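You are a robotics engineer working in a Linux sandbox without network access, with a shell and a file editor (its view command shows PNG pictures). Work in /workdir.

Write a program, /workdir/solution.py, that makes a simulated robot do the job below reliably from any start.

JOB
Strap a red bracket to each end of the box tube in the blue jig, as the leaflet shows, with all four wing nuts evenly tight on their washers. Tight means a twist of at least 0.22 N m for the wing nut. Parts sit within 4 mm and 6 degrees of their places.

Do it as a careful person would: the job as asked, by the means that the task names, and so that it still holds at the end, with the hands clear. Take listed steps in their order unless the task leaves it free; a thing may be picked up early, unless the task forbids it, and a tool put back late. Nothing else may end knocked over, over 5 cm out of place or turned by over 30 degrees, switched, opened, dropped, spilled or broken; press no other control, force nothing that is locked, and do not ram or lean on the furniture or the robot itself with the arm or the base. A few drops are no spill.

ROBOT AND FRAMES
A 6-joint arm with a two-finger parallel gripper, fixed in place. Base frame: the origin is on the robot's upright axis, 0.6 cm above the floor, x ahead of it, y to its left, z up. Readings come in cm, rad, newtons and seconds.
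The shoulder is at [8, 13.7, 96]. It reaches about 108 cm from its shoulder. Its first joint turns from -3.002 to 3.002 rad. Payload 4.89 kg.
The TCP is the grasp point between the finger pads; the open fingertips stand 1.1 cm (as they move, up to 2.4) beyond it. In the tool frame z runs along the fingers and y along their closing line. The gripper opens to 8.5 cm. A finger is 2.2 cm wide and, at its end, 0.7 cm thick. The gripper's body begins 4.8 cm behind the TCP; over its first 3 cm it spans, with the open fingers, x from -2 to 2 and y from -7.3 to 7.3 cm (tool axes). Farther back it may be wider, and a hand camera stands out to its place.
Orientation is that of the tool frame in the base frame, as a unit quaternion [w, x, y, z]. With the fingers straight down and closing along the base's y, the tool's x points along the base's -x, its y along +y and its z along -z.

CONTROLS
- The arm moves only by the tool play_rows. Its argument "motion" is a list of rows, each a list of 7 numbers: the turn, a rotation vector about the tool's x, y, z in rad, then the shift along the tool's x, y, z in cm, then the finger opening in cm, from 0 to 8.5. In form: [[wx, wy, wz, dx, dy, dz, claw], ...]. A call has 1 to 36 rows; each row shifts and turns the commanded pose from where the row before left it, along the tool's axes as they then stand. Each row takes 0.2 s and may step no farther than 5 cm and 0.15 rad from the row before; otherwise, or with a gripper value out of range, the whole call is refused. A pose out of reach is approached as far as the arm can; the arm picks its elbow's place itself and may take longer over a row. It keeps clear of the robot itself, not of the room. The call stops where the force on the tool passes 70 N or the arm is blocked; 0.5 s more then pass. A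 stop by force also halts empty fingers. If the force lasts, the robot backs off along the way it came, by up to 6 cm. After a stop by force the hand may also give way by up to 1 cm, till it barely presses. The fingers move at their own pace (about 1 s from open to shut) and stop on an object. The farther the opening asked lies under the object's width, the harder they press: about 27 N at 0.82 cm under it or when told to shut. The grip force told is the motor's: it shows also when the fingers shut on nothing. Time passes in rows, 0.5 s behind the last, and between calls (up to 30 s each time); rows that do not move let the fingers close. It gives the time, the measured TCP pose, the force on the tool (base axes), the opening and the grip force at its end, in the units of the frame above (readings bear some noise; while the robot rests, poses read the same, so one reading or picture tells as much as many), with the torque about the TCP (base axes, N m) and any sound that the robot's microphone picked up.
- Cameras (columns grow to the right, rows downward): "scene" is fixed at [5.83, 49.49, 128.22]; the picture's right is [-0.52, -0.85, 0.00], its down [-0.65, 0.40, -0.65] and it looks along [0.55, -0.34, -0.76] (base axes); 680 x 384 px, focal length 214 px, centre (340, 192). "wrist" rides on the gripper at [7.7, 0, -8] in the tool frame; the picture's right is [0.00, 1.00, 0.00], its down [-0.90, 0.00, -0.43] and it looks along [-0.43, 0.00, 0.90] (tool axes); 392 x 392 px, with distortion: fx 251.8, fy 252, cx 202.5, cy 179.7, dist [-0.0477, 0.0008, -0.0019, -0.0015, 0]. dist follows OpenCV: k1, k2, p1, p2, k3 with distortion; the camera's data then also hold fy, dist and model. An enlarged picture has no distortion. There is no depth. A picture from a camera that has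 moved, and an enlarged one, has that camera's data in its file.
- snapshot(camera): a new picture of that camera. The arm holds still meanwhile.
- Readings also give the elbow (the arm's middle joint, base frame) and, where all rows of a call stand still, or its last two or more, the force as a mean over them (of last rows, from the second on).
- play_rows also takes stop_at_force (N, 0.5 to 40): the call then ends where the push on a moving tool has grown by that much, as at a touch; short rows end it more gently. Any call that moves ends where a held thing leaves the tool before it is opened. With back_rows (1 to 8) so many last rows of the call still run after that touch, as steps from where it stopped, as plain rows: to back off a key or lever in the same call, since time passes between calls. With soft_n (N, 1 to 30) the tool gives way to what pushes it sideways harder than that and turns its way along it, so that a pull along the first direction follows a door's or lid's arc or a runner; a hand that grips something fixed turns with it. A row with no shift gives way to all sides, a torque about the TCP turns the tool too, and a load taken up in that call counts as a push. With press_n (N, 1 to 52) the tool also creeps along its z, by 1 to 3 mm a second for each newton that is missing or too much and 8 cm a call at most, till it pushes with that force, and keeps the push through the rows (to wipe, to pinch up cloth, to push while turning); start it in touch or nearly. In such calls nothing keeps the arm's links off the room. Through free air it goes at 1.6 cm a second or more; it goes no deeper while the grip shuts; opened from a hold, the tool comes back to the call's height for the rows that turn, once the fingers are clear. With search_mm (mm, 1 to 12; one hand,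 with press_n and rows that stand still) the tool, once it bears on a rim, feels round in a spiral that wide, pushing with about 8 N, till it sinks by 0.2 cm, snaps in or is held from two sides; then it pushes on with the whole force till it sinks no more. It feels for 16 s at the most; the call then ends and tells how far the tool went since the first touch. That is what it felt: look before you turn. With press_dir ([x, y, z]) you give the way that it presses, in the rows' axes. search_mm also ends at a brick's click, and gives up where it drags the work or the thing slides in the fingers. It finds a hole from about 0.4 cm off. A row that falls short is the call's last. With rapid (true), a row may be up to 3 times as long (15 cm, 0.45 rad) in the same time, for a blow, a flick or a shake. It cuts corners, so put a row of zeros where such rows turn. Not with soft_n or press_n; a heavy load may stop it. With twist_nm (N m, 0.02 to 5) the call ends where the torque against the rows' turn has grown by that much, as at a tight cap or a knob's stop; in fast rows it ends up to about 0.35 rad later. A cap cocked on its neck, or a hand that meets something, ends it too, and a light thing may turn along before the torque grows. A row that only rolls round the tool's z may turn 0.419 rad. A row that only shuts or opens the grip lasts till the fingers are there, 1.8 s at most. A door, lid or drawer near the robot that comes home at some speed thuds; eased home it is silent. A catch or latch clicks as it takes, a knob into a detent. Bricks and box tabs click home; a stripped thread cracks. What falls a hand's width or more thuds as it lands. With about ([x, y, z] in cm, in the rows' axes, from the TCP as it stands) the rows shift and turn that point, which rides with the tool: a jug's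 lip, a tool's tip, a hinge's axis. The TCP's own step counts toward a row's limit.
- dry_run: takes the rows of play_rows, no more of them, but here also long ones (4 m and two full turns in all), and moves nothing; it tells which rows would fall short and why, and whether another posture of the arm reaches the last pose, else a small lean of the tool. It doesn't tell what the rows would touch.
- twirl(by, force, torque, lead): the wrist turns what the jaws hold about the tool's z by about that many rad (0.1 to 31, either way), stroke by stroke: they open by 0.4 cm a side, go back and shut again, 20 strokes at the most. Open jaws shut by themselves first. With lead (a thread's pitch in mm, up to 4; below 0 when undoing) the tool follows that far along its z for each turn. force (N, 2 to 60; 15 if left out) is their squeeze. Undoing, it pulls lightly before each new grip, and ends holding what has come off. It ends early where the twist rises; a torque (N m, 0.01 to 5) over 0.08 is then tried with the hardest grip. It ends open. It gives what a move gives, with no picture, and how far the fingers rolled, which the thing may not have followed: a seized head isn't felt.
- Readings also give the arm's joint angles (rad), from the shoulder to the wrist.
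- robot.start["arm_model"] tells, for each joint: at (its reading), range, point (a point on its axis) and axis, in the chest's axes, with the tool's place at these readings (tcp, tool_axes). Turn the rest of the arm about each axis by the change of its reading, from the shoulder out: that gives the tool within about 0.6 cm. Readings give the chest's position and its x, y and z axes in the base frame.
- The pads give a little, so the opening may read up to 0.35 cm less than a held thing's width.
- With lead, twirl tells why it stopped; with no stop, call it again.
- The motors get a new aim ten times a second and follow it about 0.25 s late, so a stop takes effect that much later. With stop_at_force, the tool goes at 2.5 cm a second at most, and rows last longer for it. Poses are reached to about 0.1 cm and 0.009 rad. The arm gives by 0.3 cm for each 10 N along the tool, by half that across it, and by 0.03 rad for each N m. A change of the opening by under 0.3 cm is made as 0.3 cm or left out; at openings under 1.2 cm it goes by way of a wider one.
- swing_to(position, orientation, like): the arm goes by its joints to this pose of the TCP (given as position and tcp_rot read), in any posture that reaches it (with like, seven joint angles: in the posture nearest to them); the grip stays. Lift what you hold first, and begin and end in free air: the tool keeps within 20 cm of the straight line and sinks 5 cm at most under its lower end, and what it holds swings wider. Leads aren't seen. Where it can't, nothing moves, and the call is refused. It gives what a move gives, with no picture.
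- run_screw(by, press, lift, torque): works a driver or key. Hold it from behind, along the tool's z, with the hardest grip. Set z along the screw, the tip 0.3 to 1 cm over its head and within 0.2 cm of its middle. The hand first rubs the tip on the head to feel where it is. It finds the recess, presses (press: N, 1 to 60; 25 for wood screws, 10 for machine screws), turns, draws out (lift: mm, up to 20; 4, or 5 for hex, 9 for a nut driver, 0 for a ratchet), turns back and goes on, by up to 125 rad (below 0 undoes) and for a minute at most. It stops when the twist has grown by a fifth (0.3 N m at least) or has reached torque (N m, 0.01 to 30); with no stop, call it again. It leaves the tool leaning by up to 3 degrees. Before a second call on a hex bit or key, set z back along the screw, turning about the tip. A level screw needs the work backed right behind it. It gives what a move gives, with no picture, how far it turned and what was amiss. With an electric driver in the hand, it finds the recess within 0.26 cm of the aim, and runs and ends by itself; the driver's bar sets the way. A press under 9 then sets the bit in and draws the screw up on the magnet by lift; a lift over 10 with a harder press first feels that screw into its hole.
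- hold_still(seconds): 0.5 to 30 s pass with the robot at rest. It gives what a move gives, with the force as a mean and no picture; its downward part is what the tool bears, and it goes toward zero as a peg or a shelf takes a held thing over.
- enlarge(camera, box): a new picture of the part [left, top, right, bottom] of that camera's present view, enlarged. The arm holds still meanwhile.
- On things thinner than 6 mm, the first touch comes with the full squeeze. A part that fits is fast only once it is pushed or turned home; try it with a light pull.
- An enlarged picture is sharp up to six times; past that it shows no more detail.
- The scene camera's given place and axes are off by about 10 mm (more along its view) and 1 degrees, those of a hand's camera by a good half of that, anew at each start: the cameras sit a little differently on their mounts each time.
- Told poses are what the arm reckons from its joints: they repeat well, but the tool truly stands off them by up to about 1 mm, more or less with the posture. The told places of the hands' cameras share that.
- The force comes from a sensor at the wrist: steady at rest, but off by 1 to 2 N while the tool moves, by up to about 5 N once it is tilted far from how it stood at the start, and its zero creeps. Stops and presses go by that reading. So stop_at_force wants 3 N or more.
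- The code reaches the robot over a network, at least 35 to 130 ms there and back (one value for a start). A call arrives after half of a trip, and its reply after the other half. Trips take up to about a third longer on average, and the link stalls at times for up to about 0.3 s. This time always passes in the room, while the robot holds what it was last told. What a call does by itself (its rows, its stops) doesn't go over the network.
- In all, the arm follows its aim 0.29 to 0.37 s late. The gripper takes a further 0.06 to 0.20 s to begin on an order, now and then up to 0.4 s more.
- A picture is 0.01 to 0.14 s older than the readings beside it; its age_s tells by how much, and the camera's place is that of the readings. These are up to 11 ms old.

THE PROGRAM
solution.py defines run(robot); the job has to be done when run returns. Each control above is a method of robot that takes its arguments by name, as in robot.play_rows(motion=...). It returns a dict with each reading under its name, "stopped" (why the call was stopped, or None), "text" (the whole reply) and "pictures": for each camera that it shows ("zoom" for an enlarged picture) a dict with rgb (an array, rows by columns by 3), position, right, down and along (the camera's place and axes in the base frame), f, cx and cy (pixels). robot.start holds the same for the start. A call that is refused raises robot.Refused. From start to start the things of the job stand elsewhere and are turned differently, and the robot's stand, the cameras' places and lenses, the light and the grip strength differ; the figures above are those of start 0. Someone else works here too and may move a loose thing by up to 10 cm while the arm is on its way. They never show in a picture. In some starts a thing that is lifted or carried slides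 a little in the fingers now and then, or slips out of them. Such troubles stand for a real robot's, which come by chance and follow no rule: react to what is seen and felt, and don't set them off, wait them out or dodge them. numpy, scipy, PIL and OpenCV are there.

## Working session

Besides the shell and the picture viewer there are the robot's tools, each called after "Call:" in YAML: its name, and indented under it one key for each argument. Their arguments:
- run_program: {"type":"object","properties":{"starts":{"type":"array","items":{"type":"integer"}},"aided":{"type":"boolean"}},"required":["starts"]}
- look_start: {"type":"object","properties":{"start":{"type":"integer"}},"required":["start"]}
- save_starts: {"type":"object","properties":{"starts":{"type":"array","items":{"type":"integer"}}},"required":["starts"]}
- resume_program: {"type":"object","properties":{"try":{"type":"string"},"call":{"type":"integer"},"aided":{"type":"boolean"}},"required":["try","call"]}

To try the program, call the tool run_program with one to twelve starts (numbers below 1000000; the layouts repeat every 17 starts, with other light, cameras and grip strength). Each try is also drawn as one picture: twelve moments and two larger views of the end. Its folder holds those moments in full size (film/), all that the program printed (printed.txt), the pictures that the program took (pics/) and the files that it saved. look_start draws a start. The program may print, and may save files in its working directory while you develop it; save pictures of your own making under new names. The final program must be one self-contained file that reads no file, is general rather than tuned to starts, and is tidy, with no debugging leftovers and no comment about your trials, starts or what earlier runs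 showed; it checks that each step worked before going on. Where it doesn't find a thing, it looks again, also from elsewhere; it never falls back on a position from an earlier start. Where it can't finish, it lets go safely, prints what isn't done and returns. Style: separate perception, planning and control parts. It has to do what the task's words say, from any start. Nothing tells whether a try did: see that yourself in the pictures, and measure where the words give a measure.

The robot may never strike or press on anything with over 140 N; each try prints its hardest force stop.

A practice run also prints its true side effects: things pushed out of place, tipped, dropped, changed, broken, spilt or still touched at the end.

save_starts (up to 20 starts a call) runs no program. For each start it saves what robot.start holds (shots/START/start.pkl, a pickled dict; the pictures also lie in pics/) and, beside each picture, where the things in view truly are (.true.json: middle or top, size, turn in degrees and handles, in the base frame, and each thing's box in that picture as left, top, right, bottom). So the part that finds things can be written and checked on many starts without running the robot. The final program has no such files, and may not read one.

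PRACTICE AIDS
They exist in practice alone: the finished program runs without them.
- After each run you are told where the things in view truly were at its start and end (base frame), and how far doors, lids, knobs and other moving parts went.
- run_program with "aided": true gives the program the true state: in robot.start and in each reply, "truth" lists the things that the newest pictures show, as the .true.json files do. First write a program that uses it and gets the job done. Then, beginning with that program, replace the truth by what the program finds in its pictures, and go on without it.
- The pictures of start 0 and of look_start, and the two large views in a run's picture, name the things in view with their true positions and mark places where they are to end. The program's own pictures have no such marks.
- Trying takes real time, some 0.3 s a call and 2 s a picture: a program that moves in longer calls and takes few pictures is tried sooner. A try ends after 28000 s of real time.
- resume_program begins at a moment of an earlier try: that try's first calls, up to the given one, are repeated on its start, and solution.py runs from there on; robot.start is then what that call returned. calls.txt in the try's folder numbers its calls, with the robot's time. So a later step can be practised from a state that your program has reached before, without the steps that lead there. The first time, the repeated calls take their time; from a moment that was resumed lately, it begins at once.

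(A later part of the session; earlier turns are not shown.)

```bash
cd /workdir && sed -n 1,75p runs/038_start72/log.txt | cut -c1-220; cat dev/show.py
```

```text
[-1|1] state 0 t 0.000 real 1 cpu 1
[8|19] calibrate [0.73, 0.72, 0.72, 0.74, 0.73, 0.73, 0.74, 0.7] [-0.044 -0.13   0.646] [62.539 55.699 75.394]
[8|19] calibrate [0.73, 0.72, 0.72, 0.74, 0.73, 0.73, 0.74, 0.71] [-0.044 -0.131  0.647] [62.539 55.699 75.394]
[8|19] calibrate [0.73, 0.72, 0.72, 0.74, 0.73, 0.73, 0.74, 0.71] [-0.044 -0.13   0.646] [62.539 55.699 75.394]
[17|37] candidate bracket 1.747 [-20.3   3.5   3. ]
[17|37] candidate bracket 1.700 [-27.6   5.    3. ]
[17|37] candidate tube 1.670 [-39.5  -3.5   2.2]
[17|37] candidate peg board 1.834 [22.8  1.9 -0.2]
[17|37] candidate batten board 1.455 [-24.6   4.4  -0.2]
[17|37] candidate strap 1.141 [ 7.3 12.9 -0.6]
[17|37] candidate strap 1.071 [-4.8 12.9 -0.3]
[17|37] candidate washer 1.487 [25.5  4.8  1.5]
[17|37] candidate washer 1.485 [19.5  4.   1.6]
[17|37] candidate washer 1.475 [24.8  9.7  1.5]
[17|37] candidate washer 1.457 [18.9  8.9  1.5]
[17|37] candidate wing nut 1.422 [29.5 10.7  0.2]
[17|37] candidate wing nut 1.333 [24.2 16.7  0.2]
[17|37] candidate wing nut 1.278 [ 10.2 -16.    0.2]
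[17|37] candidate wing nut 1.259 [19.  -0.5  1.4]
[17|42] touch 0.042
[17|42] calibrate [0.73, 0.72, 0.72, 0.74, 0.73, 0.73, 0.74, 0.7] [-0.042 -0.075  0.615] [62.538 55.698 75.434]
[20|49] at rest 0.744 0.741 dz 0.026 turn 0.009
[20|49] examine bracket 0.74 at [-20.31   3.51   3.  ] tilt 0.0 moved [0.01 0.   0.03] [ 0.2  0.6 -0. ] 
[23|55] at rest 0.748 0.654 dz -0.028 turn 0.038
[23|55] examine bracket 0.75 at [-27.63   5.04   3.  ] tilt 0.0 moved [ 0.02 -0.   -0.02] [ 0.2  0.3 -0. ] 
[26|61] at rest 0.859 0.855 dz -0.009 turn 0.003
[26|61] examine tube 0.86 at [-39.47  -3.49   2.2 ] tilt 0.0 moved [ 0.04 -0.01 -0.03] [ 0.3 -0.3  0. ] 
[29|67] at rest 0.806 0.806 dz -0.000 turn 0.000
[29|67] examine peg board 0.81 at [22.83  1.89 -0.2 ] tilt 0.0 moved [-0.01 -0.03 -0.  ] [-0. -0. -0.] 
[32|73] at rest 0.809 0.809 dz -0.000 turn 0.000
[32|73] examine batten board 0.81 at [-24.56   4.4   -0.2 ] tilt 0.0 moved [ 0.   -0.02  0.  ] [ 0.  -0.   0.1] 
[34|77] examine strap 0.50 at [ 7.29 12.86 -0.62] tilt 91.6 moved [ 0.03 -0.07 -0.05] [-1.2 -0.9 -0.1] 
[37|83] at rest 0.495 0.494 dz 0.013 turn 0.001
[37|83] examine strap 0.50 at [-4.81 12.86 -0.29] tilt 92.0 moved [ 0.02 -0.01  0.03] [-0.3 -0.3 -0.1] 
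[40|89] at rest 0.837 0.818 dz -0.065 turn 0.006
[40|89] examine washer 0.84 at [25.5   4.76  1.5 ] tilt 0.0 moved [ 0.  0. -0.] [-3.2  0.1  3.7] 
[43|95] at rest 0.825 0.810 dz -0.053 turn 0.010
[43|95] examine washer 0.83 at [19.56  3.97  1.5 ] tilt 0.0 moved [ 0.03  0.01 -0.05] [-3.1  0.  -0.1] 
[46|101] at rest 0.816 0.803 dz -0.057 turn 0.005
[46|101] examine washer 0.82 at [24.85  9.74  1.5 ] tilt 0.0 moved [ 0.02  0.01 -0.  ] [-2.6  0.8 -1.4] 
[48|105] at rest 0.807 0.798 dz -0.063 turn 0.002
[48|105] examine washer 0.81 at [18.92  8.95  1.5 ] tilt 0.0 moved [ 0.03  0.01 -0.02] [-1.2 -1.3  2.4] 
[49|107] recognise wing nut lying 0.651
[49|107] at rest 0.651 0.630 dz -0.005 turn 0.017
[49|107] examine wing nut 0.65 at [29.86 11.48 -0.11] tilt 123.0 moved [ 0.36  0.73 -0.33] [ -8.  134.1  57.8] 
[49|107] recognise wing nut lying 0.000
[49|107] recognise wing nut tumbled 0.000
[49|107] at rest 0.000 0.000 dz -0.000 turn 0.000
[49|107] at rest 0.000 0.000 dz -0.000 turn 0.000
[49|107] examine wing nut 0.00 at [24.25 16.75  0.22] tilt 0.0 moved [0. 0. 0.] [0. 0. 0.] 
[52|113] recognise wing nut lying 0.616
[52|113] recognise wing nut tumbled 0.616
[52|113] at rest 0.616 0.615 dz -0.036 turn 0.014
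[52|113] examine wing nut 0.62 at [ 10.54 -15.99   0.05] tilt 90.0 moved [ 0.29  0.01 -0.17] [13.  95.8 63.8] 
[55|119] recognise wing nut lying 0.623
[55|119] at rest 0.623 0.625 dz -0.046 turn 0.012
[55|119] examine wing nut 0.63 at [18.46 -0.78  1.25] tilt 90.0 moved [-0.54 -0.28 -0.17] [ 88.6  25.8 -38.5] 
[55|119] candidate wing nut 1.330 [24.2 16.7  0.2]
[55|119] recognise wing nut lying 0.000
[55|119] recognise wing nut tumbled 0.000
[55|119] at rest 0.000 0.000 dz 0.000 turn 0.000
[55|119] at rest 0.000 0.000 dz -0.000 turn 0.000
[55|119] examine wing nut 0.00 at [24.25 16.75  0.22] tilt 0.0 moved [0. 0. 0.] [0. 0. 0.] 
[55|119] candidate wing nut 0.814 [-41.7 -11.7   0.2]
[58|125] recognise wing nut lying 0.275
[58|125] recognise wing nut tumbled 0.275
[58|125] examine wing nut 0.28 at [-41.17 -13.35   5.19] tilt 83.2 moved [ 0.58 -1.6   4.97] [74.  60.6 89.7] 
[58|125] candidate wing nut 0.808 [-42.   -9.2   0.2]
[61|131] recognise wing nut lying 0.239
[61|131] recognise wing nut tumbled 0.267
[61|131] examine wing nut 0.27 at [-42.89  -8.43   7.  ] tilt 68.5 moved [-0.89  0.82  6.78] [45.4 59.2 74.7] 
[61|131] candidate wing nut 0.775 [-24.2  -1.2   1.4]
[64|137] recognise wing nut lying 0.286
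[64|137] recognise wing nut tumbled 0.355
[64|137] examine wing nut 0.36 at [-24.61   1.2    8.27] tilt 67.8 moved [-0.36  2.45  6.86] [16.9 65.7  4.5] 
exec(open('/workdir/dev/lib.py').read())
# show.py run scale ncols ids...   (a-b ranges)
L=load(sys.argv[1]); sc=float(sys.argv[2]); ids=[]
for a in sys.argv[4:]: ids+=list(range(int(a.split('-')[0]),int(a.split('-')[-1])+1))
ims=[]
for i in ids:
    if i>=len(L['pics']): break
    ev=[e for e in L['events'] if e['name']=='fit' and i in e['pics']][-2:]
    ims.append(draw(mkpic(L['pics'][i]),[(KINDS[e['kind']].shape,e['T']) for e in ev],sc,label=f"{i} "+' '.join(f"{e['tag']} {e['score']:.2f}" for e in ev)))
sheet(ims,int(sys.argv[3]))
```

```bash
cd /workdir && cat src/e3_search.py; cat src/e1_detect.py
```

```text
def best_views(pictures, points, screens, count, least):
    """The pictures that show these points best, from different sides; each shows at least that share of them."""
    merits, centre = [], points.mean(0)
    for picture in pictures:
        inside = points[picture.holds(picture.project(points))]
        shown = np.sum(Boxes.join([picture.hand, screens]).entry(picture.eye, inside) > 0.99) / len(points)
        steep = unit(picture.eye - centre)[2]
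        merits.append((shown >= least) * (shown * steep) ** 2 * min(picture.pixels_per_cm(centre), 16) ** 0.5)
    merits, chosen = np.array(merits), []
    while len(chosen) < count and merits.max(initial=0) > 0:
        best = merits.argmax()
        chosen.append(pictures[best])
        merits *= [0.5 if angle_between(p.eye - centre, chosen[-1].eye - centre) < 0.25 else 1 for p in pictures]
        merits[best] = 0
    return chosen


def guess(kind, pictures, rotations, centre, radius, world, but=(), most=4):
    """Rough (score, pose) pairs for such a thing lying, or kept on its board, in a square round a point."""
    over = np.append(centre[:2], world.bench + (8 if kind.small else 2))
    floors = {round(world.floor(point, *but), 1) for point in square(over, radius, 7)}
    levels = [(floor, rotations) for floor in (floors if kind.pinches else [world.bench])]
    if kind.perch:
        levels.append((world.bench + kind.perch, kind.lying([np.eye(3)])))
    found = [entry for floor, turns in levels
             for entry in sweep(pictures, kind, turns, np.append(centre[:2], floor), radius, world, but, most)]
    return sorted(found, key=lambda entry: -entry[0])


def best_fit(kind, poses, pictures, world, but=()):
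    """The best (pose, score) that fitting gives from some rough poses."""
    screens = world.obstacles(*but)[1:]
    fits = [fit(kind.shape, T, pictures, (2 * kind.cell, *NEAR), FLAT if kind in BOARDS else FREE, screens) for T in poses]
    return max((found for found in fits if world.has_room(kind, found[0], *but)), key=lambda found: found[1], default=(None, 0.0))


def at_rest(thing, T, score, pictures, world):
    """The (pose, score) in which a thing lies exactly on what is under it, if that suits as well as the given one."""
    kind, shape = thing.kind, thing.shape
    middle = apply(T, shape.middle)
    for floor in (world.floor(middle + 0.1 * EZ, thing), world.bench + (kind.perch or 0)):
        level = shape.resting(kind.level(T[:3, :3]), middle, floor)
        if np.abs(apply(level, shape.corners) - apply(T, shape.corners)).max() < 0.28:
            found = fit(shape, level, pictures, NEAR[2:], FLAT, world.obstacles(thing)[1:])
            DEV("at rest", score, found[1], "dz", apply(level, shape.middle)[2] - middle[2], "turn", gap(level, T)[1])  # DEV
            if found[1] > 0.8 * score:
                return found[0], max(score, found[1])
    return T, score


def recognise(thing, pictures, world):
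    """The best (pose, score) for a thing in some close pictures of the place where it is thought to be."""
    kind = thing.kind

    def best_like(T):
        return best_fit(kind, [T] + [T @ change for change in kind.lookalikes], pictures, world, [thing])

    best = best_like(thing.pose)
    for rotations in (kind.lying, kind.tumbled) if kind.pinches else [lambda: [thing.pose[:3, :3]]]:
        if best[1] < kind.sure + 0.12 * (kind is NUT) and not thing.fitted:
            guesses = guess(kind, pictures, rotations(), thing.middle, 1 + 0.25 * kind.shape.radius, world, [thing], 10)
            T, score = best_fit(kind, [T for _, T in guesses[:12]], pictures, world, [thing])
            if score > best[1]:
                best = max((T, score), best_like(T), key=lambda found: found[1])
            DEV("recognise", kind.name, rotations.__name__, best[1])  # DEV
    return best if best[0] is None else at_rest(thing, *best, pictures, world)


def fit_in_hand(thing, picture, pinch):
    """The (pose, score) of a held thing, which may have slid or swung about the pinch; the less, the likelier."""
    def merit(found):
        shift, turn = gap(pinch, found[0] @ inv(thing.pose) @ pinch)
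        return found[1] - 0.14 * shift - 0.3 * turn

    swings = [pinch[:3, 1] * turn for turn in (0.08, 0.2, 0.4)] + [thing.pose[:3, 2] * turn for turn in (0.06, 0.12)]
    starts = ([thing.pose] + [turned(thing.pose, s * swing, pinch[:3, 3]) for swing in swings for s in (1, -1)]
              + [shifted(thing.pose, far * pinch[:3, [2, 0, 1]] @ heading(k * math.pi / 3)) for far in (0.4, 0.8) for k in range(6)])
    slack = (0.04, 0.1, 0.04, 0.15, 0.03, 0.1)
    return max((fit(thing.shape, T, [picture], NEAR, slack, about=pinch) for T in starts), key=merit)


def boards_under(brackets, bench):
    """Rough (score, pose) pairs for the batten board, which the brackets on it all but hide."""
    poses = [bracket.pose @ inv(pose(rot(EZ * math.pi / 2), (x + 0.65, 0, 0))) for bracket in brackets for x in BATTENS]
    poses = [pose(frame_zx(EZ, T[:3, 0]), (*T[:2, 3], bench)) for T in poses if T[2, 2] > 0.9]
    return [(0.5 * sum(gap(T, other)[0] < 1 for other in poses), T) for T in poses]


def scan(kind, pictures, world, tile=9.0):
    """Where on the bench the pictures show such a thing that is not yet known, as (merit, score, pose)."""
    screens, found = world.obstacles()[1:], []
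    guesses = boards_under(world.loose(BRACKET), world.bench) if kind is BATTEN_BOARD else []
    for centre in square(world.jig[:3, 3], 8 * tile, 9):
        points = square(centre + 0.5 * EZ, tile)
        points = points[world.on_bench(points, 1.0)]
        views = best_views(pictures, points, screens, 3, 0.15) if len(points) else []
        guesses += guess(kind, views, kind.lying(), centre, tile, world) if views else []
    for rough, T in sorted(guesses, key=lambda entry: -entry[0]):
        if len(found) < 14 and world.on_bench(apply(T, kind.shape.middle), 1.0) and world.has_room(kind, T):
            views = best_views(pictures, apply(T, kind.shape.points[::9]), screens, 4, 0.35)
            T, score = best_fit(kind, [T], views, world)
            found.append((score + 0.7 * rough, score, T))
    return [entry for entry in found if entry[1] > 0]


def find_clutter(pictures, world, cell=0.25):
    """Spots on the bench with edges that no known thing explains, as (strength, place)."""
    X, Y = np.meshgrid(*(np.arange(low, high, cell) for low, high in BENCH.T))
    spots = apply(world.jig, np.stack([X, Y, np.full_like(X, 0.5)], -1))
    total, views = np.zeros((2, *X.shape))
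    solid = world.obstacles()[1:]
    raised = solid[(solid.half[:, 2] > 0.65) | (solid.half[:, :2].min(1) < 4)]
    for picture in pictures:
        scale = picture.pixels_per_cm(picture.on_level(picture.size / 2, world.bench))
        bare = 1 - picture.covered(Boxes.join([picture.hand, raised]).grown(0.15)).astype(np.float32)
        picture.trace(bare, world.drawn(), 0, int(3 + 0.35 * scale))
        power = picture.slopes(0.06 * scale)[..., ::2].sum(2) ** 2
        uv = picture.project(spots)
        weight = picture.holds(uv) * unit(picture.eye - spots)[..., 2] ** 4 * min(scale, 14)
        total += weight * world.on_bench(picture.on_level(uv, world.bench), 0.7) * sample(bare * power / (power + 0.07 ** 4), uv)
        views += weight * (0.4 + 0.6 * sample(bare, uv))
    strength = cv2.GaussianBlur(total, (0, 0), 0.8 / cell) / (cv2.GaussianBlur(views, (0, 0), 0.8 / cell) + 1)
    peaks = (strength == cv2.dilate(strength, np.ones((13, 13)))) & (strength > 0.1)
    return list(zip(strength[peaks], spots[peaks]))


def find_leaflet(pictures, world):
    """The pose of the leaflet, which stands at the bench's back."""
    shape = LEAFLET.shape
    guesses = [world.jig @ pose(None, (x, BENCH[1, 1] - 13, -PLATE)) for x in range(-20, 21, 5)]
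    views = best_views(pictures, apply(guesses[4], shape.points[::9]), Boxes.around([]), 4, 0.1)
    fits = [fit(shape, T, views, (3, 3, 2, 1.5, 1, 0.6, 0.3, 0.2), FLAT) for T in guesses]
    return max(fits, key=lambda found: found[1])[0]


def candidates(kind, pictures, world, thorough):
    """Yields the poses in which the pictures seem to show such a thing that is not yet known, the likeliest first."""
    found = []
    if kind is NUT or (kind.small and thorough):
        found = [(2 * strength + 0.2, kind.shape.resting(np.eye(3), place, world.floor(place)))
                 for strength, place in find_clutter(pictures, world) if strength > 0.17]
    if kind is not NUT or thorough:
        found += [(merit, T) for merit, score, T in scan(kind, pictures, world) if score > 0.55 * kind.sure]
    places = []
    for merit, T in sorted(found, key=lambda entry: -entry[0]):
        place = apply(T, kind.shape.middle)
        if all(norm(place - other) > 1.5 for other in places) and (kind is NUT or world.has_room(kind, T)):
            DEV("candidate", kind.name, merit, apply(inv(world.jig), place).round(1))  # DEV
            places.append(place)
            yield max(T @ kind.twins, key=lambda twin: twin[:3, 0] @ world.jig[:3, 0] + twin[2, 2])


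def log_colour(rgb):
    return np.log(np.asarray(rgb, np.float32) + 12)


def square(centre, radius, count=5):
    ticks = np.linspace(-radius, radius, count)
    return centre + np.array([(x, y, 0) for x in ticks for y in ticks])


def tint_match(picture, kind, world):
    """How well each pixel has the colour of a kind of thing, from 0 to 1; the green bench is the standard."""
    if kind not in picture.tints:
        tints = log_colour(picture.rgb) @ np.array([[1 / 3, 1, 0], [1 / 3, -1, 1], [1 / 3, 0, -1]], np.float32)
        tints = cv2.GaussianBlur(tints, (0, 0), 1.0)
        pixels = np.stack(np.meshgrid(*map(np.arange, picture.size)), -1)[::6, ::6]
        bare = world.on_bench(picture.on_level(pixels, world.bench))
        bare &= ~picture.covered(Boxes.join([picture.hand, world.obstacles()[1:]]))[::6, ::6]
        bench = tints[::6, ::6][bare | (bare.sum() < 30)]
        bench = np.median(bench[bench[:, 1] <= np.percentile(bench[:, 1], 70)], axis=0)
        mean, spread = np.array(kind.tint, np.float32)
        picture.tints[kind] = (255 * np.exp(-(((tints - bench - mean) / spread) ** 2).sum(2) / 2)).astype(np.uint8)
    return picture.tints[kind].astype(np.float32) / 255


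def level_field(picture, spots, kind, world, but):
    """On a level grid, a picture's edge directions (doubled angles) and the kind's colour; and where it sees.

    The edges of known things are damped. spots is a grid twice as fine as the result.
    """
    uv = picture.project(spots)
    tensor = picture.slopes(0.4 * kind.cell * picture.pixels_per_cm(spots.mean((0, 1))))
    solid = world.obstacles(*but)
    open_view = 1 - picture.covered(Boxes.join([picture.hand, solid[solid.tops() > spots[0, 0, 2] + 1]])).astype(np.float32)
    seen = sample(open_view, uv) * picture.holds(uv)
    picture.trace(open_view, world.drawn(*but), 0.2, 3)
    power = tensor[..., 0] + tensor[..., 2]
    distinct = sample(open_view * power / (power + FAINT_EDGE ** 2), uv) * seen
    xx, xy, yy = np.moveaxis(sample(tensor, uv), -1, 0)
    along_y, along_x = np.gradient(uv, axis=(0, 1))
    du, dv = np.moveaxis(along_x + 1j * along_y, -1, 0)
    doubled = xx * du * du + 2 * xy * du * dv + yy * dv * dv
    doubled *= distinct / (xx * abs(du) ** 2 + 2 * xy * (du * dv.conj()).real + yy * abs(dv) ** 2 + 1e-12)
    tint = seen * (sample(tint_match(picture, kind, world), uv) - 0.4 if kind.tint else 0)
    field = cv2.GaussianBlur(np.stack([doubled.real, doubled.imag, tint, seen], -1).astype(np.float32), (0, 0), 0.8)
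    field = cv2.resize(field, None, fx=0.5, fy=0.5, interpolation=cv2.INTER_AREA)
    return field[..., :3].copy(), field[..., 3].copy()


def level_template(kind, T, eye, z, half):
    """How a thing's edges and silhouette fall on such a grid around its middle, seen from the eye; and their weights."""
    shape, size = kind.shape, 2 * half + 1

    def cells(points):
        rays = apply(T, points) - eye
        return ((eye + rays * (z - eye[2]) / rays[..., 2:]) - apply(T, shape.middle))[..., :2] / kind.cell + half

    index, weight = shape.edges_seen(apply(inv(T), eye))
    spots = cells(shape.points[index])
    tx, ty = unit(cells(shape.points[index] + 0.01 * shape.tangents[index]) - spots).T
    col, row = np.clip(spots.round().astype(int), 0, size - 1).T
    template = np.zeros((size, size, 4), np.float32)
    marks = np.column_stack([ty * ty - tx * tx, -2 * tx * ty, np.zeros_like(tx), np.ones_like(tx)])
    np.add.at(template, (row, col), marks * weight[:, None] / max(weight.sum(), 1))
    if kind.tint:
        body = np.zeros((size, size), np.float32)
        for piece in shape.pieces:
            cv2.fillConvexPoly(body, cv2.convexHull((16 * cells(piece)).astype(np.int32)), 1.0, shift=4)
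        ring = cv2.dilate(body, np.ones((5, 5))) - body
        template[..., 2] = body / max(body.sum(), 1) - ring / max(ring.sum(), 1)
    return template[..., :3].copy(), template[..., 3].copy()


def sweep(pictures, kind, rotations, centre, radius, world, but=(), most=4):
    """Tries a kind of thing in these rotations all over a level square; gives the best (score, pose) pairs."""
    shape, cell, floor = kind.shape, kind.cell, centre[2]
    poses = [shape.resting(R, centre, floor) for R in rotations]
    z = float(np.median([apply(T, shape.middle)[2] for T in poses]))
    half, wide = int(1.3 * shape.radius / cell), math.ceil(radius / cell)
    ticks = (np.arange(4 * (half + wide) + 2) - 0.5) * cell / 2 - (half + wide) * cell
    X, Y = np.meshgrid(centre[0] + ticks, centre[1] + ticks)
    match, seen = np.zeros((2, len(poses), 2 * wide + 1, 2 * wide + 1), np.float32)
    fields = [level_field(picture, np.stack([X, Y, np.full_like(X, z)], -1), kind, world, but) for picture in pictures]
    signs = [field[..., 2] > 0.2 if kind.tint else np.hypot(field[..., 0], field[..., 1]) > 0.3 for field, _ in fields]
    if max((sign[half // 2:-half // 2, half // 2:-half // 2].sum() for sign in signs), default=0) < half:
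        return []
    for picture, (field, view) in zip(pictures, fields):
        for k, T in enumerate(poses):
            template, weights = level_template(kind, T, picture.eye, z, half)
            match[k] += cv2.matchTemplate(field, template, cv2.TM_CCORR)
            seen[k] += cv2.matchTemplate(view, weights, cv2.TM_CCORR)
    scores, found = match / (np.maximum(seen, 0.7) + 0.2), []
    for _ in range(most):
        k, row, col = np.unravel_index(scores.argmax(), scores.shape)
        found.append((float(scores[k, row, col]), shifted(poses[k], np.array([col - wide, row - wide, 0]) * cell)))
        alike = np.einsum("aij,bij->ab", rotations, (poses[k] @ kind.twins)[:, :3, :3]).max(1) > 2.85
        scores[alike | (wide > 20), max(0, row - 4):row + 5, max(0, col - 4):col + 5] = -1
    return found
```

```bash
cd /workdir && grep -n "state 1 \|state 2 " runs/038_start72/log.txt; awk '/state 1 /,/state 3 /' runs/038_start72/log.txt | cut -c1-250; python dev/show.py 038_start72 1 4 27 49 118 119 120 121 219 220 326 327 330 331
```

```text
128:[117|243] state 1 t 627.200 real 842 cpu 456
142:[124|275] state 2 t 704.200 real 910 cpu 473
[117|243] state 1 t 627.200 real 842 cpu 456
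[117|243] plan wing nut 2 checked; [(40, 36, 3.8, 1.4)]
[118|245] last look wing nut 0.73 at [18.48 -0.68  1.25] tilt 90.0 moved [0.01 0.1  0.  ] [-0.   0.  -0.1] 
[118|249] touch floor True -0.008 height 0.294
[118|253]    >> play_rows stopped in row 2: the held thing left the tool; the commanded pose is now the measured one
[118|255] gripped 0.330 of 3.800 59.700 F [-3.2  0.6  7.1] off [-0.202  0.09  -0.334]
[121|269] recognise wing nut lying 0.605
[121|269] recognise wing nut tumbled 0.606
[121|269] at rest 0.606 0.612 dz -0.064 turn 0.004
[121|269] examine wing nut 0.61 at [  0.5  -11.13   0.22] tilt 0.0 moved [-0.03  0.43 -1.3 ] [-11.2  11.  -88.6] 
[124|275] recognise wing nut lying 0.600
[124|275] recognise wing nut tumbled 0.602
[124|275] at rest 0.602 0.610 dz -0.046 turn 0.003
[124|275] examine wing nut 0.61 at [  0.51 -11.12   0.22] tilt 0.0 moved [ 0.02  0.01 -0.  ] [-0.  -0.  -0.1] 
[124|275] state 2 t 704.200 real 910 cpu 473
[124|275] state 3 t 704.200 real 910 cpu 473
```

View /workdir/v/a.png

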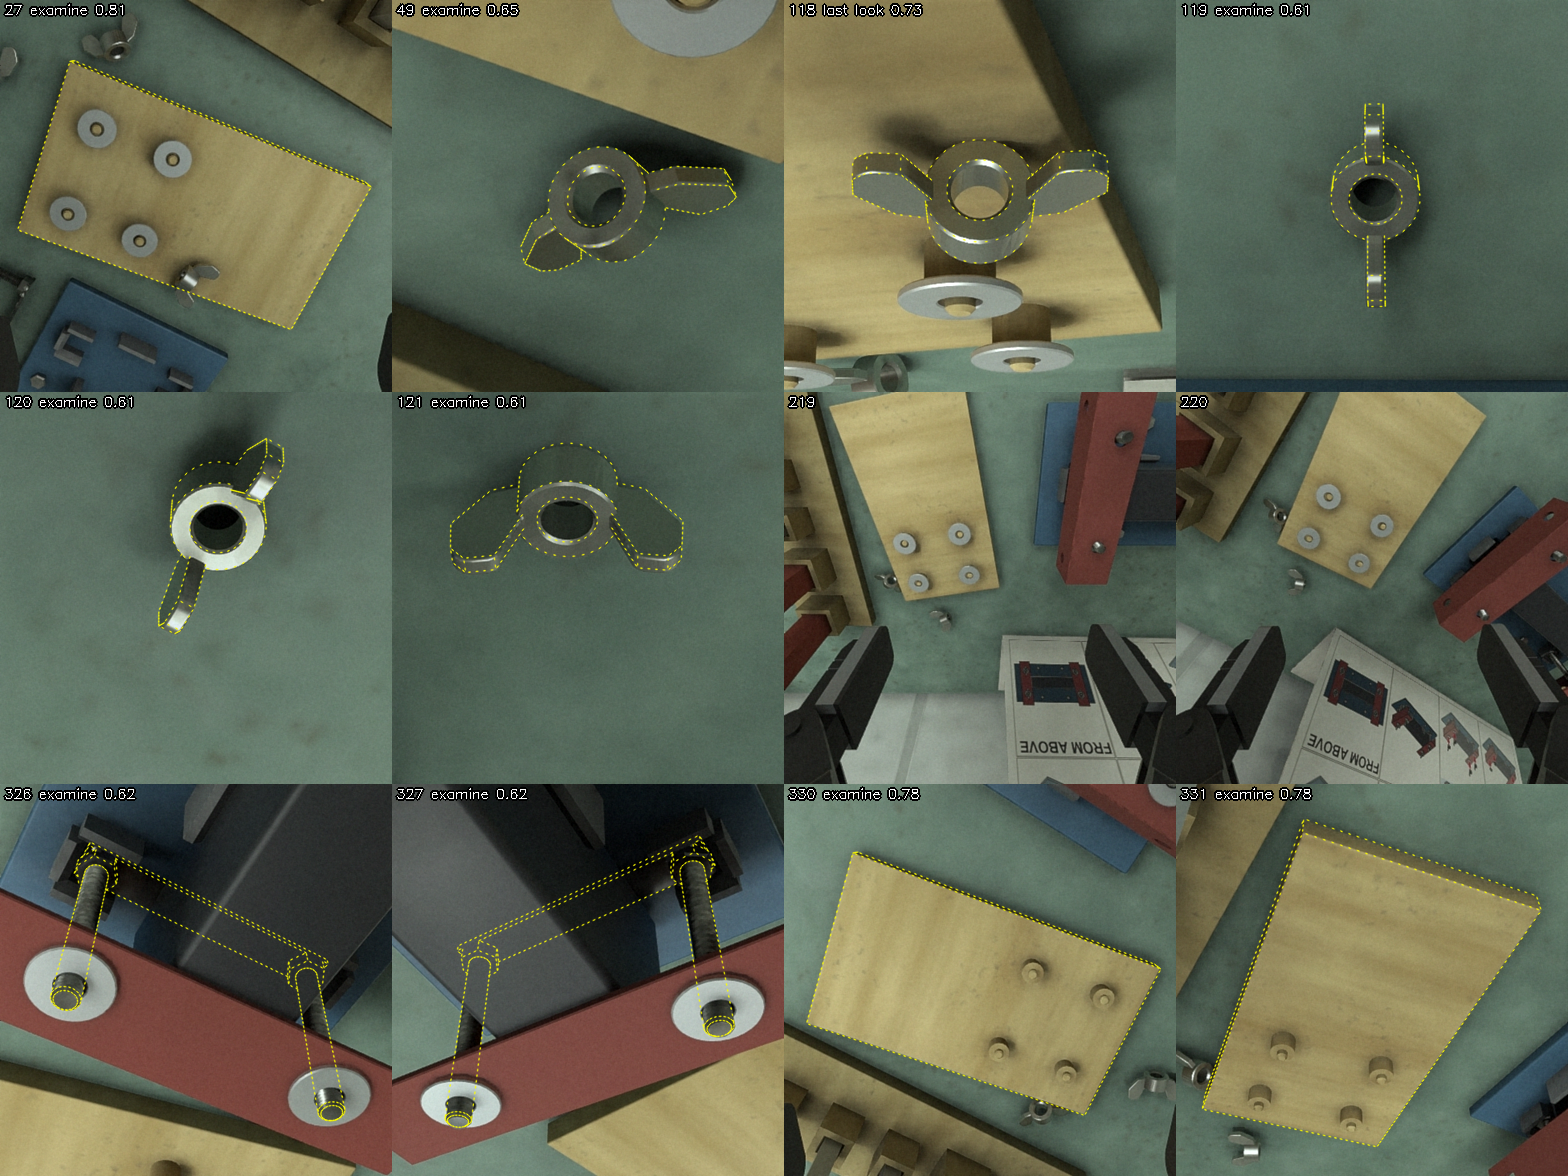

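```bash
cd /workdir && cat dev/t_nuts.py; cat dev/truthw.py; cat dev/t_stuck.py; cat dev/devhooks.py
```

```text
exec(open('/workdir/dev/lib.py').read())
G={}; OUT=[]
def DEV(*a): OUT.append(str(a[-1]).replace(' ','') if a[0]=='plan' else 'ROUGH')
for s in map(int,sys.argv[1:]):
    L=survey_log(s); J=L['J']; W=truth_world(uniq(L['things']),J); W.surveyed=True; kin=Kinematics(pickle.load(open(f'/workdir/shots/{s}/start.pkl','rb')))
    P=Planner(kin,W); P._grasps=G; t=time.time(); OUT.clear()
    zone = Boxes.join([JIG.boxes.at(W.jig).grown(2.5), *(strap.boxes for strap in W.loose(STRAP))])
    def go(n):
        hop=P.hop_to_stand(n,[sp for st in W.loose(STRAP)[:1] for sp in P.free_spots(st,1)]) or P.rough_hop(n)
        OUT.append(f"{apply(inv(J),n.middle)[:2].round().astype(int).tolist()}>{apply(inv(J),hop.target[:3,3])[:2].round().astype(int).tolist() if hop else None};".replace(' ',''))
        if hop: n.pose=hop.target
    early=W.near(zone,2.5,[NUT])
    for n in early: go(n)
    OUT.append('|')
    for seat in leaflet_seats()[:9]:
        th=min(W.loose(seat.kind),key=lambda t:norm(t.middle-seat.aim(W)[:3,3]),default=None)
        if th is None: continue
        th.pose=J@seat.place; th.fitted=True
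    for n in sorted(W.all(NUT),key=lambda n:n not in early):
        if n.pose[2,2]<0.8: go(n)
        W.things.remove(n)
    print(s,round(time.time()-t),' '.join(OUT))
def truth_world(things,J):
    """world from truth; nuts get only a rough place"""
    W=World(J); z=W.bench
    for t in things:
        c=np.array(t['centre']); R=rot(EZ*rad(t['yaw'])); n=t['name']
        if n=='box tube': W.things.append(Thing(TUBE,pose(R,[*c[:2],z+3])))
        if n=='peg board': W.things.append(Thing(PEG_BOARD,pose(R,[*c[:2],z])))
        if n=='batten board': W.things.append(Thing(BATTEN_BOARD,pose(R,[*c[:2],z])))
        if n=='leaflet': W.things.append(Thing(LEAFLET,pose(R,[*c[:2],z])@pose(None,(0,-6.05,0))))
        if n=='large washer': W.things.append(Thing(WASHER,pose(J[:3,:3],[*c[:2],z+2.3])))
        if n=='red angle bracket': W.things.append(Thing(BRACKET,BRACKET.shape.resting(rot(HALF_TURN)@R,c,z+1.9)))
        if n=='black bolt strap': W.things.append(Thing(STRAP,STRAP.shape.resting(R@rot(EX*rad(-92)),c,z)))
    for t in things:
        c=np.array(t['centre'])
        if t['name']=='wing nut': W.things.append(Thing(NUT,NUT.shape.resting(rot(EZ*rad(t['yaw']))@rot(EX*rad(t['tilt'])),c,W.floor(c+.2*EZ))))
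    return W
def uniq(things):
    out=[]
    for t in things:
        if not any(u['name']==t['name'] and norm(np.subtract(u['centre'],t['centre']))<1 for u in out): out.append(t)
    return out
exec(open('/workdir/dev/lib.py').read())
def DEV(*a): pass
L,S,W,kin=state_of(sys.argv[1],int(sys.argv[2])); P=Planner(kin,W); kind=KINDS[sys.argv[3]]
W.things=[t for t in W.things if t.fitted or not t.kind.pinches]
job=Job.__new__(Job); job.world,job.planner=W,P
seat=[s for s in leaflet_seats() if s.kind is kind][3]; rng=np.random.default_rng(0); res=[]; t0=time.time()
while len(res)<int(sys.argv[4]):
    p=np.array([rng.uniform(-20,30),rng.uniform(-14,14),1.5]); c=apply(W.jig,p)
    R=rot(EZ*rng.uniform(0,6.3))@kind.rests[rng.choice([0,1,2,4,5,8,9]) if kind is NUT else int(sys.argv[5])][0]
    th=Thing(kind,kind.shape.resting(R,c,W.floor(c)))
    if W.obstacles().grown(-0.05).distance(apply(th.pose,kind.shape.points)).min()<=0: continue
    W.things.append(th); h=job.plan(th,seat); r='ok' if h else 'rough' if P.rough_hop(th) else 'STUCK'; W.things.remove(th); res.append(r)
    if r!='ok': print(r,p[:2].round(1),round(math.degrees(math.acos(R[2,2]))),end='; ')
print(); print({r:res.count(r) for r in set(res)},time.time()-t0)
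import pickle,time,traceback
DEVLOG={'pics':[],'events':[]}
np.set_printoptions(precision=3,suppress=True,linewidth=170)
DEVTXT=[]; DEVT0=time.time()
def DEV_picture(p,eye):
    p.id=len(DEVLOG['pics'])
    DEVLOG['pics'].append(dict(png=cv2.imencode('.png',p.rgb)[1],told=p.told,camera=p.camera,f=p.f,centre=p.centre,tool=p.tool,opening=eye.arm.opening,t=eye.arm.reply['time_s']))
def DEV(*a):
    DEVTXT.append(f"[{len(DEVLOG['pics'])-1}|{DEVLOG.get('calls',0)}] "+' '.join(f'{x:.3f}' if isinstance(x,(float,np.floating)) else str(x) for x in a))
def DEV_event(name,**k): DEVLOG['events'].append(dict(name=name,pic=len(DEVLOG['pics'])-1,**k))
class DEV_Robot:
    def __init__(s,r): s._r=r; s.start=r.start; s.Refused=r.Refused; DEVLOG['calls']=0; DEVLOG['truth']={}
    def __getattr__(s,n):
        def f(**k):
            r=getattr(s._r,n)(**k); DEVLOG['calls']+=1
            if 'truth' in r: DEVLOG['truth'][len(DEVLOG['pics'])]=r['truth']
            extra=[l for l in r['text'].split('\n') if l.split(':')[0] not in ('time_s','position','tcp_rot','wrist_force','torque','opening','finger_force','joint angles','elbow','chest position','chest axes','taken','mean force') and not l.startswith('joints allow') and not l.startswith('stops so far') and 'times; it has' not in l and 'changed by as much as was asked' not in l]
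            if extra: DEV('   >>',n,' / '.join(extra)[:400])
            return r
        return f
def DEV_run(body,robot):
    try: body(DEV_Robot(robot))
    except Exception: DEV(traceback.format_exc()); print(traceback.format_exc()[-600:])
    DEV('real',time.time()-DEVT0,'cpu',time.process_time())
    pickle.dump(DEVLOG,open('log.pkl','wb')); open('log.txt','w').write('\n'.join(DEVTXT)+'\n')

DEV_NAMES={'strap':'black bolt strap','tube':'box tube','bracket':'red angle bracket','washer':'large washer'}
def DEV_fit(tag,thing,T,score,pictures,world,frame=None):
    F=world.jig if frame is None else frame; c=thing.shape.middle if frame is None else apply(inv(thing.pose),frame[:3,3])
    mid=apply(T,thing.shape.middle); tr=''
    if DEVLOG['truth']:
        cand=[t for t in DEVLOG['truth'][max(DEVLOG['truth'])] if t['name']==DEV_NAMES.get(thing.kind.name,thing.kind.name)]
        if cand:
            t=min(cand,key=lambda t:norm(t['centre']-mid)); tr=f"| truth-fit {((t['centre']-mid)@F[:3,:3]).round(2)} tilt {t['tilt']}"
    DEV(tag,thing.kind.name,f'{score:.2f} at',apply(inv(world.jig),mid).round(2),f'tilt {math.degrees(angle_between(T[:3,2],EZ)):.1f} moved',((apply(T,c)-apply(thing.pose,c))@F[:3,:3]).round(2),np.degrees(rotvec(T[:3,:3]@thing.pose[:3,:3].T)@F[:3,:3]).round(1),tr)
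    DEV_event('fit',tag=tag,kind=thing.kind.name,T=T,score=score,pics=[p.id for p in pictures],world=[(t.kind.name,t.pose) for t in world.things if t is not thing],jig=world.jig,prior=thing.pose)

def DEV_state(job):
    W=job.world
    DEV_event('state',call=DEVLOG['calls']+DEVLOG.get('base',0),D=job.scout.eye.correction,jig=W.jig,world=[(t.kind.name,t.pose) for t in W.things],flags=[(t.exact,t.fitted,list(t.misses)) for t in W.things],
              seats=[W.things.index(s.part) if s.part else None for s in job.seats],claw=job.arm.claw,aim=job.arm.aim)
    DEV('state',sum(e['name']=='state' for e in DEVLOG['events'])-1,'t',job.arm.reply['time_s'],'real',round(time.time()-DEVT0),'cpu',round(time.process_time()))
```

```bash
cd /workdir && cat src/a_geom.py src/b_shape.py
```

```text
import itertools
import math
from dataclasses import dataclass

import cv2
import numpy as np
from scipy import ndimage, optimize
from scipy.spatial import ConvexHull
from scipy.spatial.transform import Rotation

# ======================================================================
# Geometry (cm, rad; a pose is a 4 x 4 matrix)
# ======================================================================

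EX, EY, EZ = np.eye(3)
rad = math.radians


def unit(v):
    v = np.asarray(v, float)
    return v / (np.linalg.norm(v, axis=-1, keepdims=True) + 1e-12)


def norm(v):
    return float(np.linalg.norm(v))


def wrap(a, period=2 * math.pi):
    return (a + period / 2) % period - period / 2


def rot(vec):
    return cv2.Rodrigues(np.asarray(vec, float))[0]


def rotvec(R):
    return Rotation.from_matrix(R).as_rotvec()


def pose(R=None, p=(0, 0, 0)):
    T = np.eye(4)
    if R is not None:
        T[:3, :3] = R
    T[:3, 3] = p
    return T


def inv(T):
    return pose(T[:3, :3].T, -T[:3, :3].T @ T[:3, 3])


def apply(T, pts):
    return np.asarray(pts, float) @ T[:3, :3].T + T[:3, 3]


def shifted(T, d):
    """T moved by d, given in the axes of its parent frame."""
    return pose(T[:3, :3], T[:3, 3] + np.asarray(d, float))


def turned(T, vec, centre=None):
    """T turned by a rotation vector of its parent frame about a point (its own origin if none)."""
    centre = T[:3, 3] if centre is None else np.asarray(centre, float)
    R = rot(vec)
    return pose(R @ T[:3, :3], centre + R @ (T[:3, 3] - centre))


def frame_zx(z, x):
    """The rotation with this z axis and its x axis nearest to x."""
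    z = unit(z)
    y = unit(np.cross(z, x))
    return np.column_stack([np.cross(y, z), y, z])


def heading(a):
    return np.array([math.cos(a), math.sin(a), 0.0])


def azimuth(v):
    return math.atan2(v[1], v[0])


def angle_between(a, b):
    return math.acos(float(np.clip(unit(a) @ unit(b), -1, 1)))


def gap(A, B):
    """Distance and angle between two poses."""
    return norm(A[:3, 3] - B[:3, 3]), norm(rotvec(A[:3, :3].T @ B[:3, :3]))


def blend(A, B, s):
    R = A[:3, :3] @ rot(s * rotvec(A[:3, :3].T @ B[:3, :3]))
    return pose(R, (1 - s) * A[:3, 3] + s * B[:3, 3])


def block(xs, ys, zs):
    """Corners of a box with these ranges."""
    return np.array(list(itertools.product(xs, ys, zs)), float)


def lathe(profile, at=(0, 0), sides=32, phase=0.0):
    """Corners of an upright round or many-sided body with a profile of (radius, z)."""
    a = phase + np.arange(sides) * 2 * math.pi / sides
    return np.array([[at[0] + r * math.cos(t), at[1] + r * math.sin(t), z] for r, z in profile for t in a])


def mirrored(corners, axes):
    """A piece and its mirror images across the named axes."""
    signs = [(1, -1) if name in axes else (1,) for name in "xyz"]
    return [corners * s for s in itertools.product(*signs)]


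class Boxes:
    """A set of oriented boxes: middles, axes (as columns) and half sizes."""

    def __init__(self, middle, axes, half):
        self.middle, self.axes, self.half = middle, axes, half

    @staticmethod
    def around(pieces):
        low = np.array([p.min(0) for p in pieces]).reshape(-1, 3)
        high = np.array([p.max(0) for p in pieces]).reshape(-1, 3)
        return Boxes((low + high) / 2, np.tile(np.eye(3), (len(low), 1, 1)), (high - low) / 2)

    @staticmethod
    def join(sets):
        sets = [Boxes.around([]), *sets]
        return Boxes(*(np.concatenate([getattr(s, k) for s in sets]) for k in ("middle", "axes", "half")))

    def __getitem__(self, index):
        return Boxes(self.middle[index], self.axes[index], self.half[index])

    def at(self, T):
        return Boxes(apply(T, self.middle), T[:3, :3] @ self.axes, self.half)

    def grown(self, by):
        return Boxes(self.middle, self.axes, self.half + by)

    def extent(self):
        return np.einsum("nij,nj->ni", np.abs(self.axes), self.half)

    def tops(self):
        return (self.middle + self.extent())[:, 2]

    def lowest(self):
        return float((self.middle - self.extent())[:, 2].min())

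    def distance(self, points):
        """From each point to the nearest box."""
        local = np.einsum("pni,nij->pnj", np.reshape(points, (-1, 1, 3)) - self.middle, self.axes)
        return np.linalg.norm(np.maximum(np.abs(local) - self.half, 0), axis=2).min(1, initial=1e3)

    def gaps(self, other, most=2.0):
        """Each box's least gap to another set by separating axes: negative for an overlap, capped at most."""
        apart = np.abs(self.middle[:, None] - other.middle) - self.extent()[:, None] - other.extent()
        i, j = np.nonzero((apart < most).all(2))
        A, B = self.axes[i], other.axes[j]
        a, b = A.transpose(0, 2, 1), B.transpose(0, 2, 1)
        across = np.cross(a[:, :, None], b[:, None]).reshape(-1, 9, 3) + 1e-7 * a[:, :1]
        lines = unit(np.concatenate([a, b, across], 1) * 1e3)
        gaps = (np.abs(lines @ (other.middle[j] - self.middle[i])[:, :, None])
                - np.abs(lines @ A) @ self.half[i][:, :, None] - np.abs(lines @ B) @ other.half[j][:, :, None])
        least = np.full(len(self.middle), float(most))
        np.minimum.at(least, i, gaps[..., 0].max(1))
        return least

    def clearance(self, other, most=2.0):
        return float(self.gaps(other, most).min())

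    def entry(self, eye, points):
        """Where each ray from eye to a point first enters a box, as a share of its length (inf if never)."""
        start = np.einsum("ni,nij->nj", eye - self.middle, self.axes)
        way = ((points - eye) @ self.axes).transpose(1, 0, 2) + 1e-9
        a, b = (-self.half - start) / way, (self.half - start) / way
        near, far = np.minimum(a, b).max(2), np.maximum(a, b).min(2)
        return np.where((near < far) & (near > 0), near, np.inf).min(1, initial=np.inf)


class Shape:
    """A rigid thing made of convex pieces, with points along its edges for matching to pictures.

    rings are the rims of holes: (middle, normal, radius). step is the spacing of the edge points.
    """

    def __init__(self, pieces, step, rings=(), boxes=None):
        self.pieces, self.corners, self.step = pieces, np.concatenate(pieces), step
        self.boxes = Boxes.around(pieces) if boxes is None else boxes
        self.middle = (self.corners.min(0) + self.corners.max(0)) / 2
        self.radius = float(np.linalg.norm(self.corners - self.middle, axis=1).max())
        faces, rows = [], []
        for piece in pieces:
            hull = ConvexHull(piece)
            faces.append(np.unique(hull.equations.round(6), axis=0))
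            rows += self._edge_points(hull, step)
        for middle, normal, radius in rings:
            R = frame_zx(normal, (1, 0.1, 0.01))
            for a in np.linspace(0, 2 * math.pi, max(10, int(2 * math.pi * radius / step)), endpoint=False):
                rows.append((middle + radius * R @ heading(a), R @ heading(a + math.pi / 2), normal, normal, (1, 1, 0)))
        self.faces = np.concatenate(faces)
        self.first_face = np.cumsum([0] + [len(f) for f in faces[:-1]])
        rows = np.array(rows, float)
        p, n1, n2 = rows[:, 0], rows[:, 2], rows[:, 3]
        seam = (self._inside(p + 0.02 * (n2 - n1)) | self._inside(p + 0.02 * (n1 - n2)))
        seam &= ~self._inside(p + 0.02 * (n1 + n2)) & (np.abs((n1 * n2).sum(1)) < 0.01)
        rows = rows[~seam & ~self._inside(p)]
        self.points, self.tangents, self.side1, self.side2 = (rows[:, k] for k in range(4))
        self.sharp, self.weight = rows[:, 4, 0] > 0, rows[:, 4, 1]

    @staticmethod
    def _edge_points(hull, step):
        rows = []
        for i, j in ((i, j) for i, near in enumerate(hull.neighbors) for j in near if j > i):
            n1, n2 = hull.equations[i, :3], hull.equations[j, :3]
            if n1 @ n2 < 0.9999:
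                a, b = hull.points[np.intersect1d(hull.simplices[i], hull.simplices[j])]
                n = max(1, round(norm(b - a) / step))
                kind = (n1 @ n2 < 0.8, min(1.0, norm(b - a) / step), 0)
                rows += [(a + (k + 0.5) / n * (b - a), unit(b - a), n1, n2, kind) for k in range(n)]
        return rows

    def _inside(self, points):
        depth = points @ self.faces[:, :3].T + self.faces[:, 3]
        return (np.maximum.reduceat(depth, self.first_face, axis=1) < -0.005).any(1)

    def hides(self, eye, points):
        """Which points the thing hides from the eye; both are in its own frame."""
        depth = points @ self.faces[:, :3].T + self.faces[:, 3] + 0.01
        rate = (eye - points) @ self.faces[:, :3].T + 1e-12
        t = -depth / rate
        enter = np.maximum.reduceat(np.where(rate < 0, t, 0), self.first_face, axis=1)
        leave = np.minimum.reduceat(np.where(rate > 0, t, 1), self.first_face, axis=1)
        return (np.maximum(enter, 0) < np.minimum(leave, 1)).any(1)

    def edges_seen(self, eye):
        """The edge points that show from an eye in the thing's frame, and their weights (outlines count most)."""
        look = eye - self.points
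        front1, front2 = (look * self.side1).sum(1) > 0, (look * self.side2).sum(1) > 0
        index = np.nonzero((front1 != front2) | (self.sharp & front1))[0]
        index = index[~self.hides(eye, self.points[index])]
        crease = (front1 & front2)[index] & ((self.side1[index] * self.side2[index]).sum(1) < 0.99)
        return index, self.weight[index] * np.where(crease, 0.5, 1.0)

    def is_outline(self, eye, index):
        look = eye - self.points[index]
        return (look * self.side1[index]).sum(1) * (look * self.side2[index]).sum(1) < 0

    def resting(self, R, xy, floor):
        """The pose with this rotation whose middle is over xy and whose lowest corner is on the floor."""
        middle = R @ self.middle
        return pose(R, (xy[0] - middle[0], xy[1] - middle[1], floor - (self.corners @ R[2]).min()))
```

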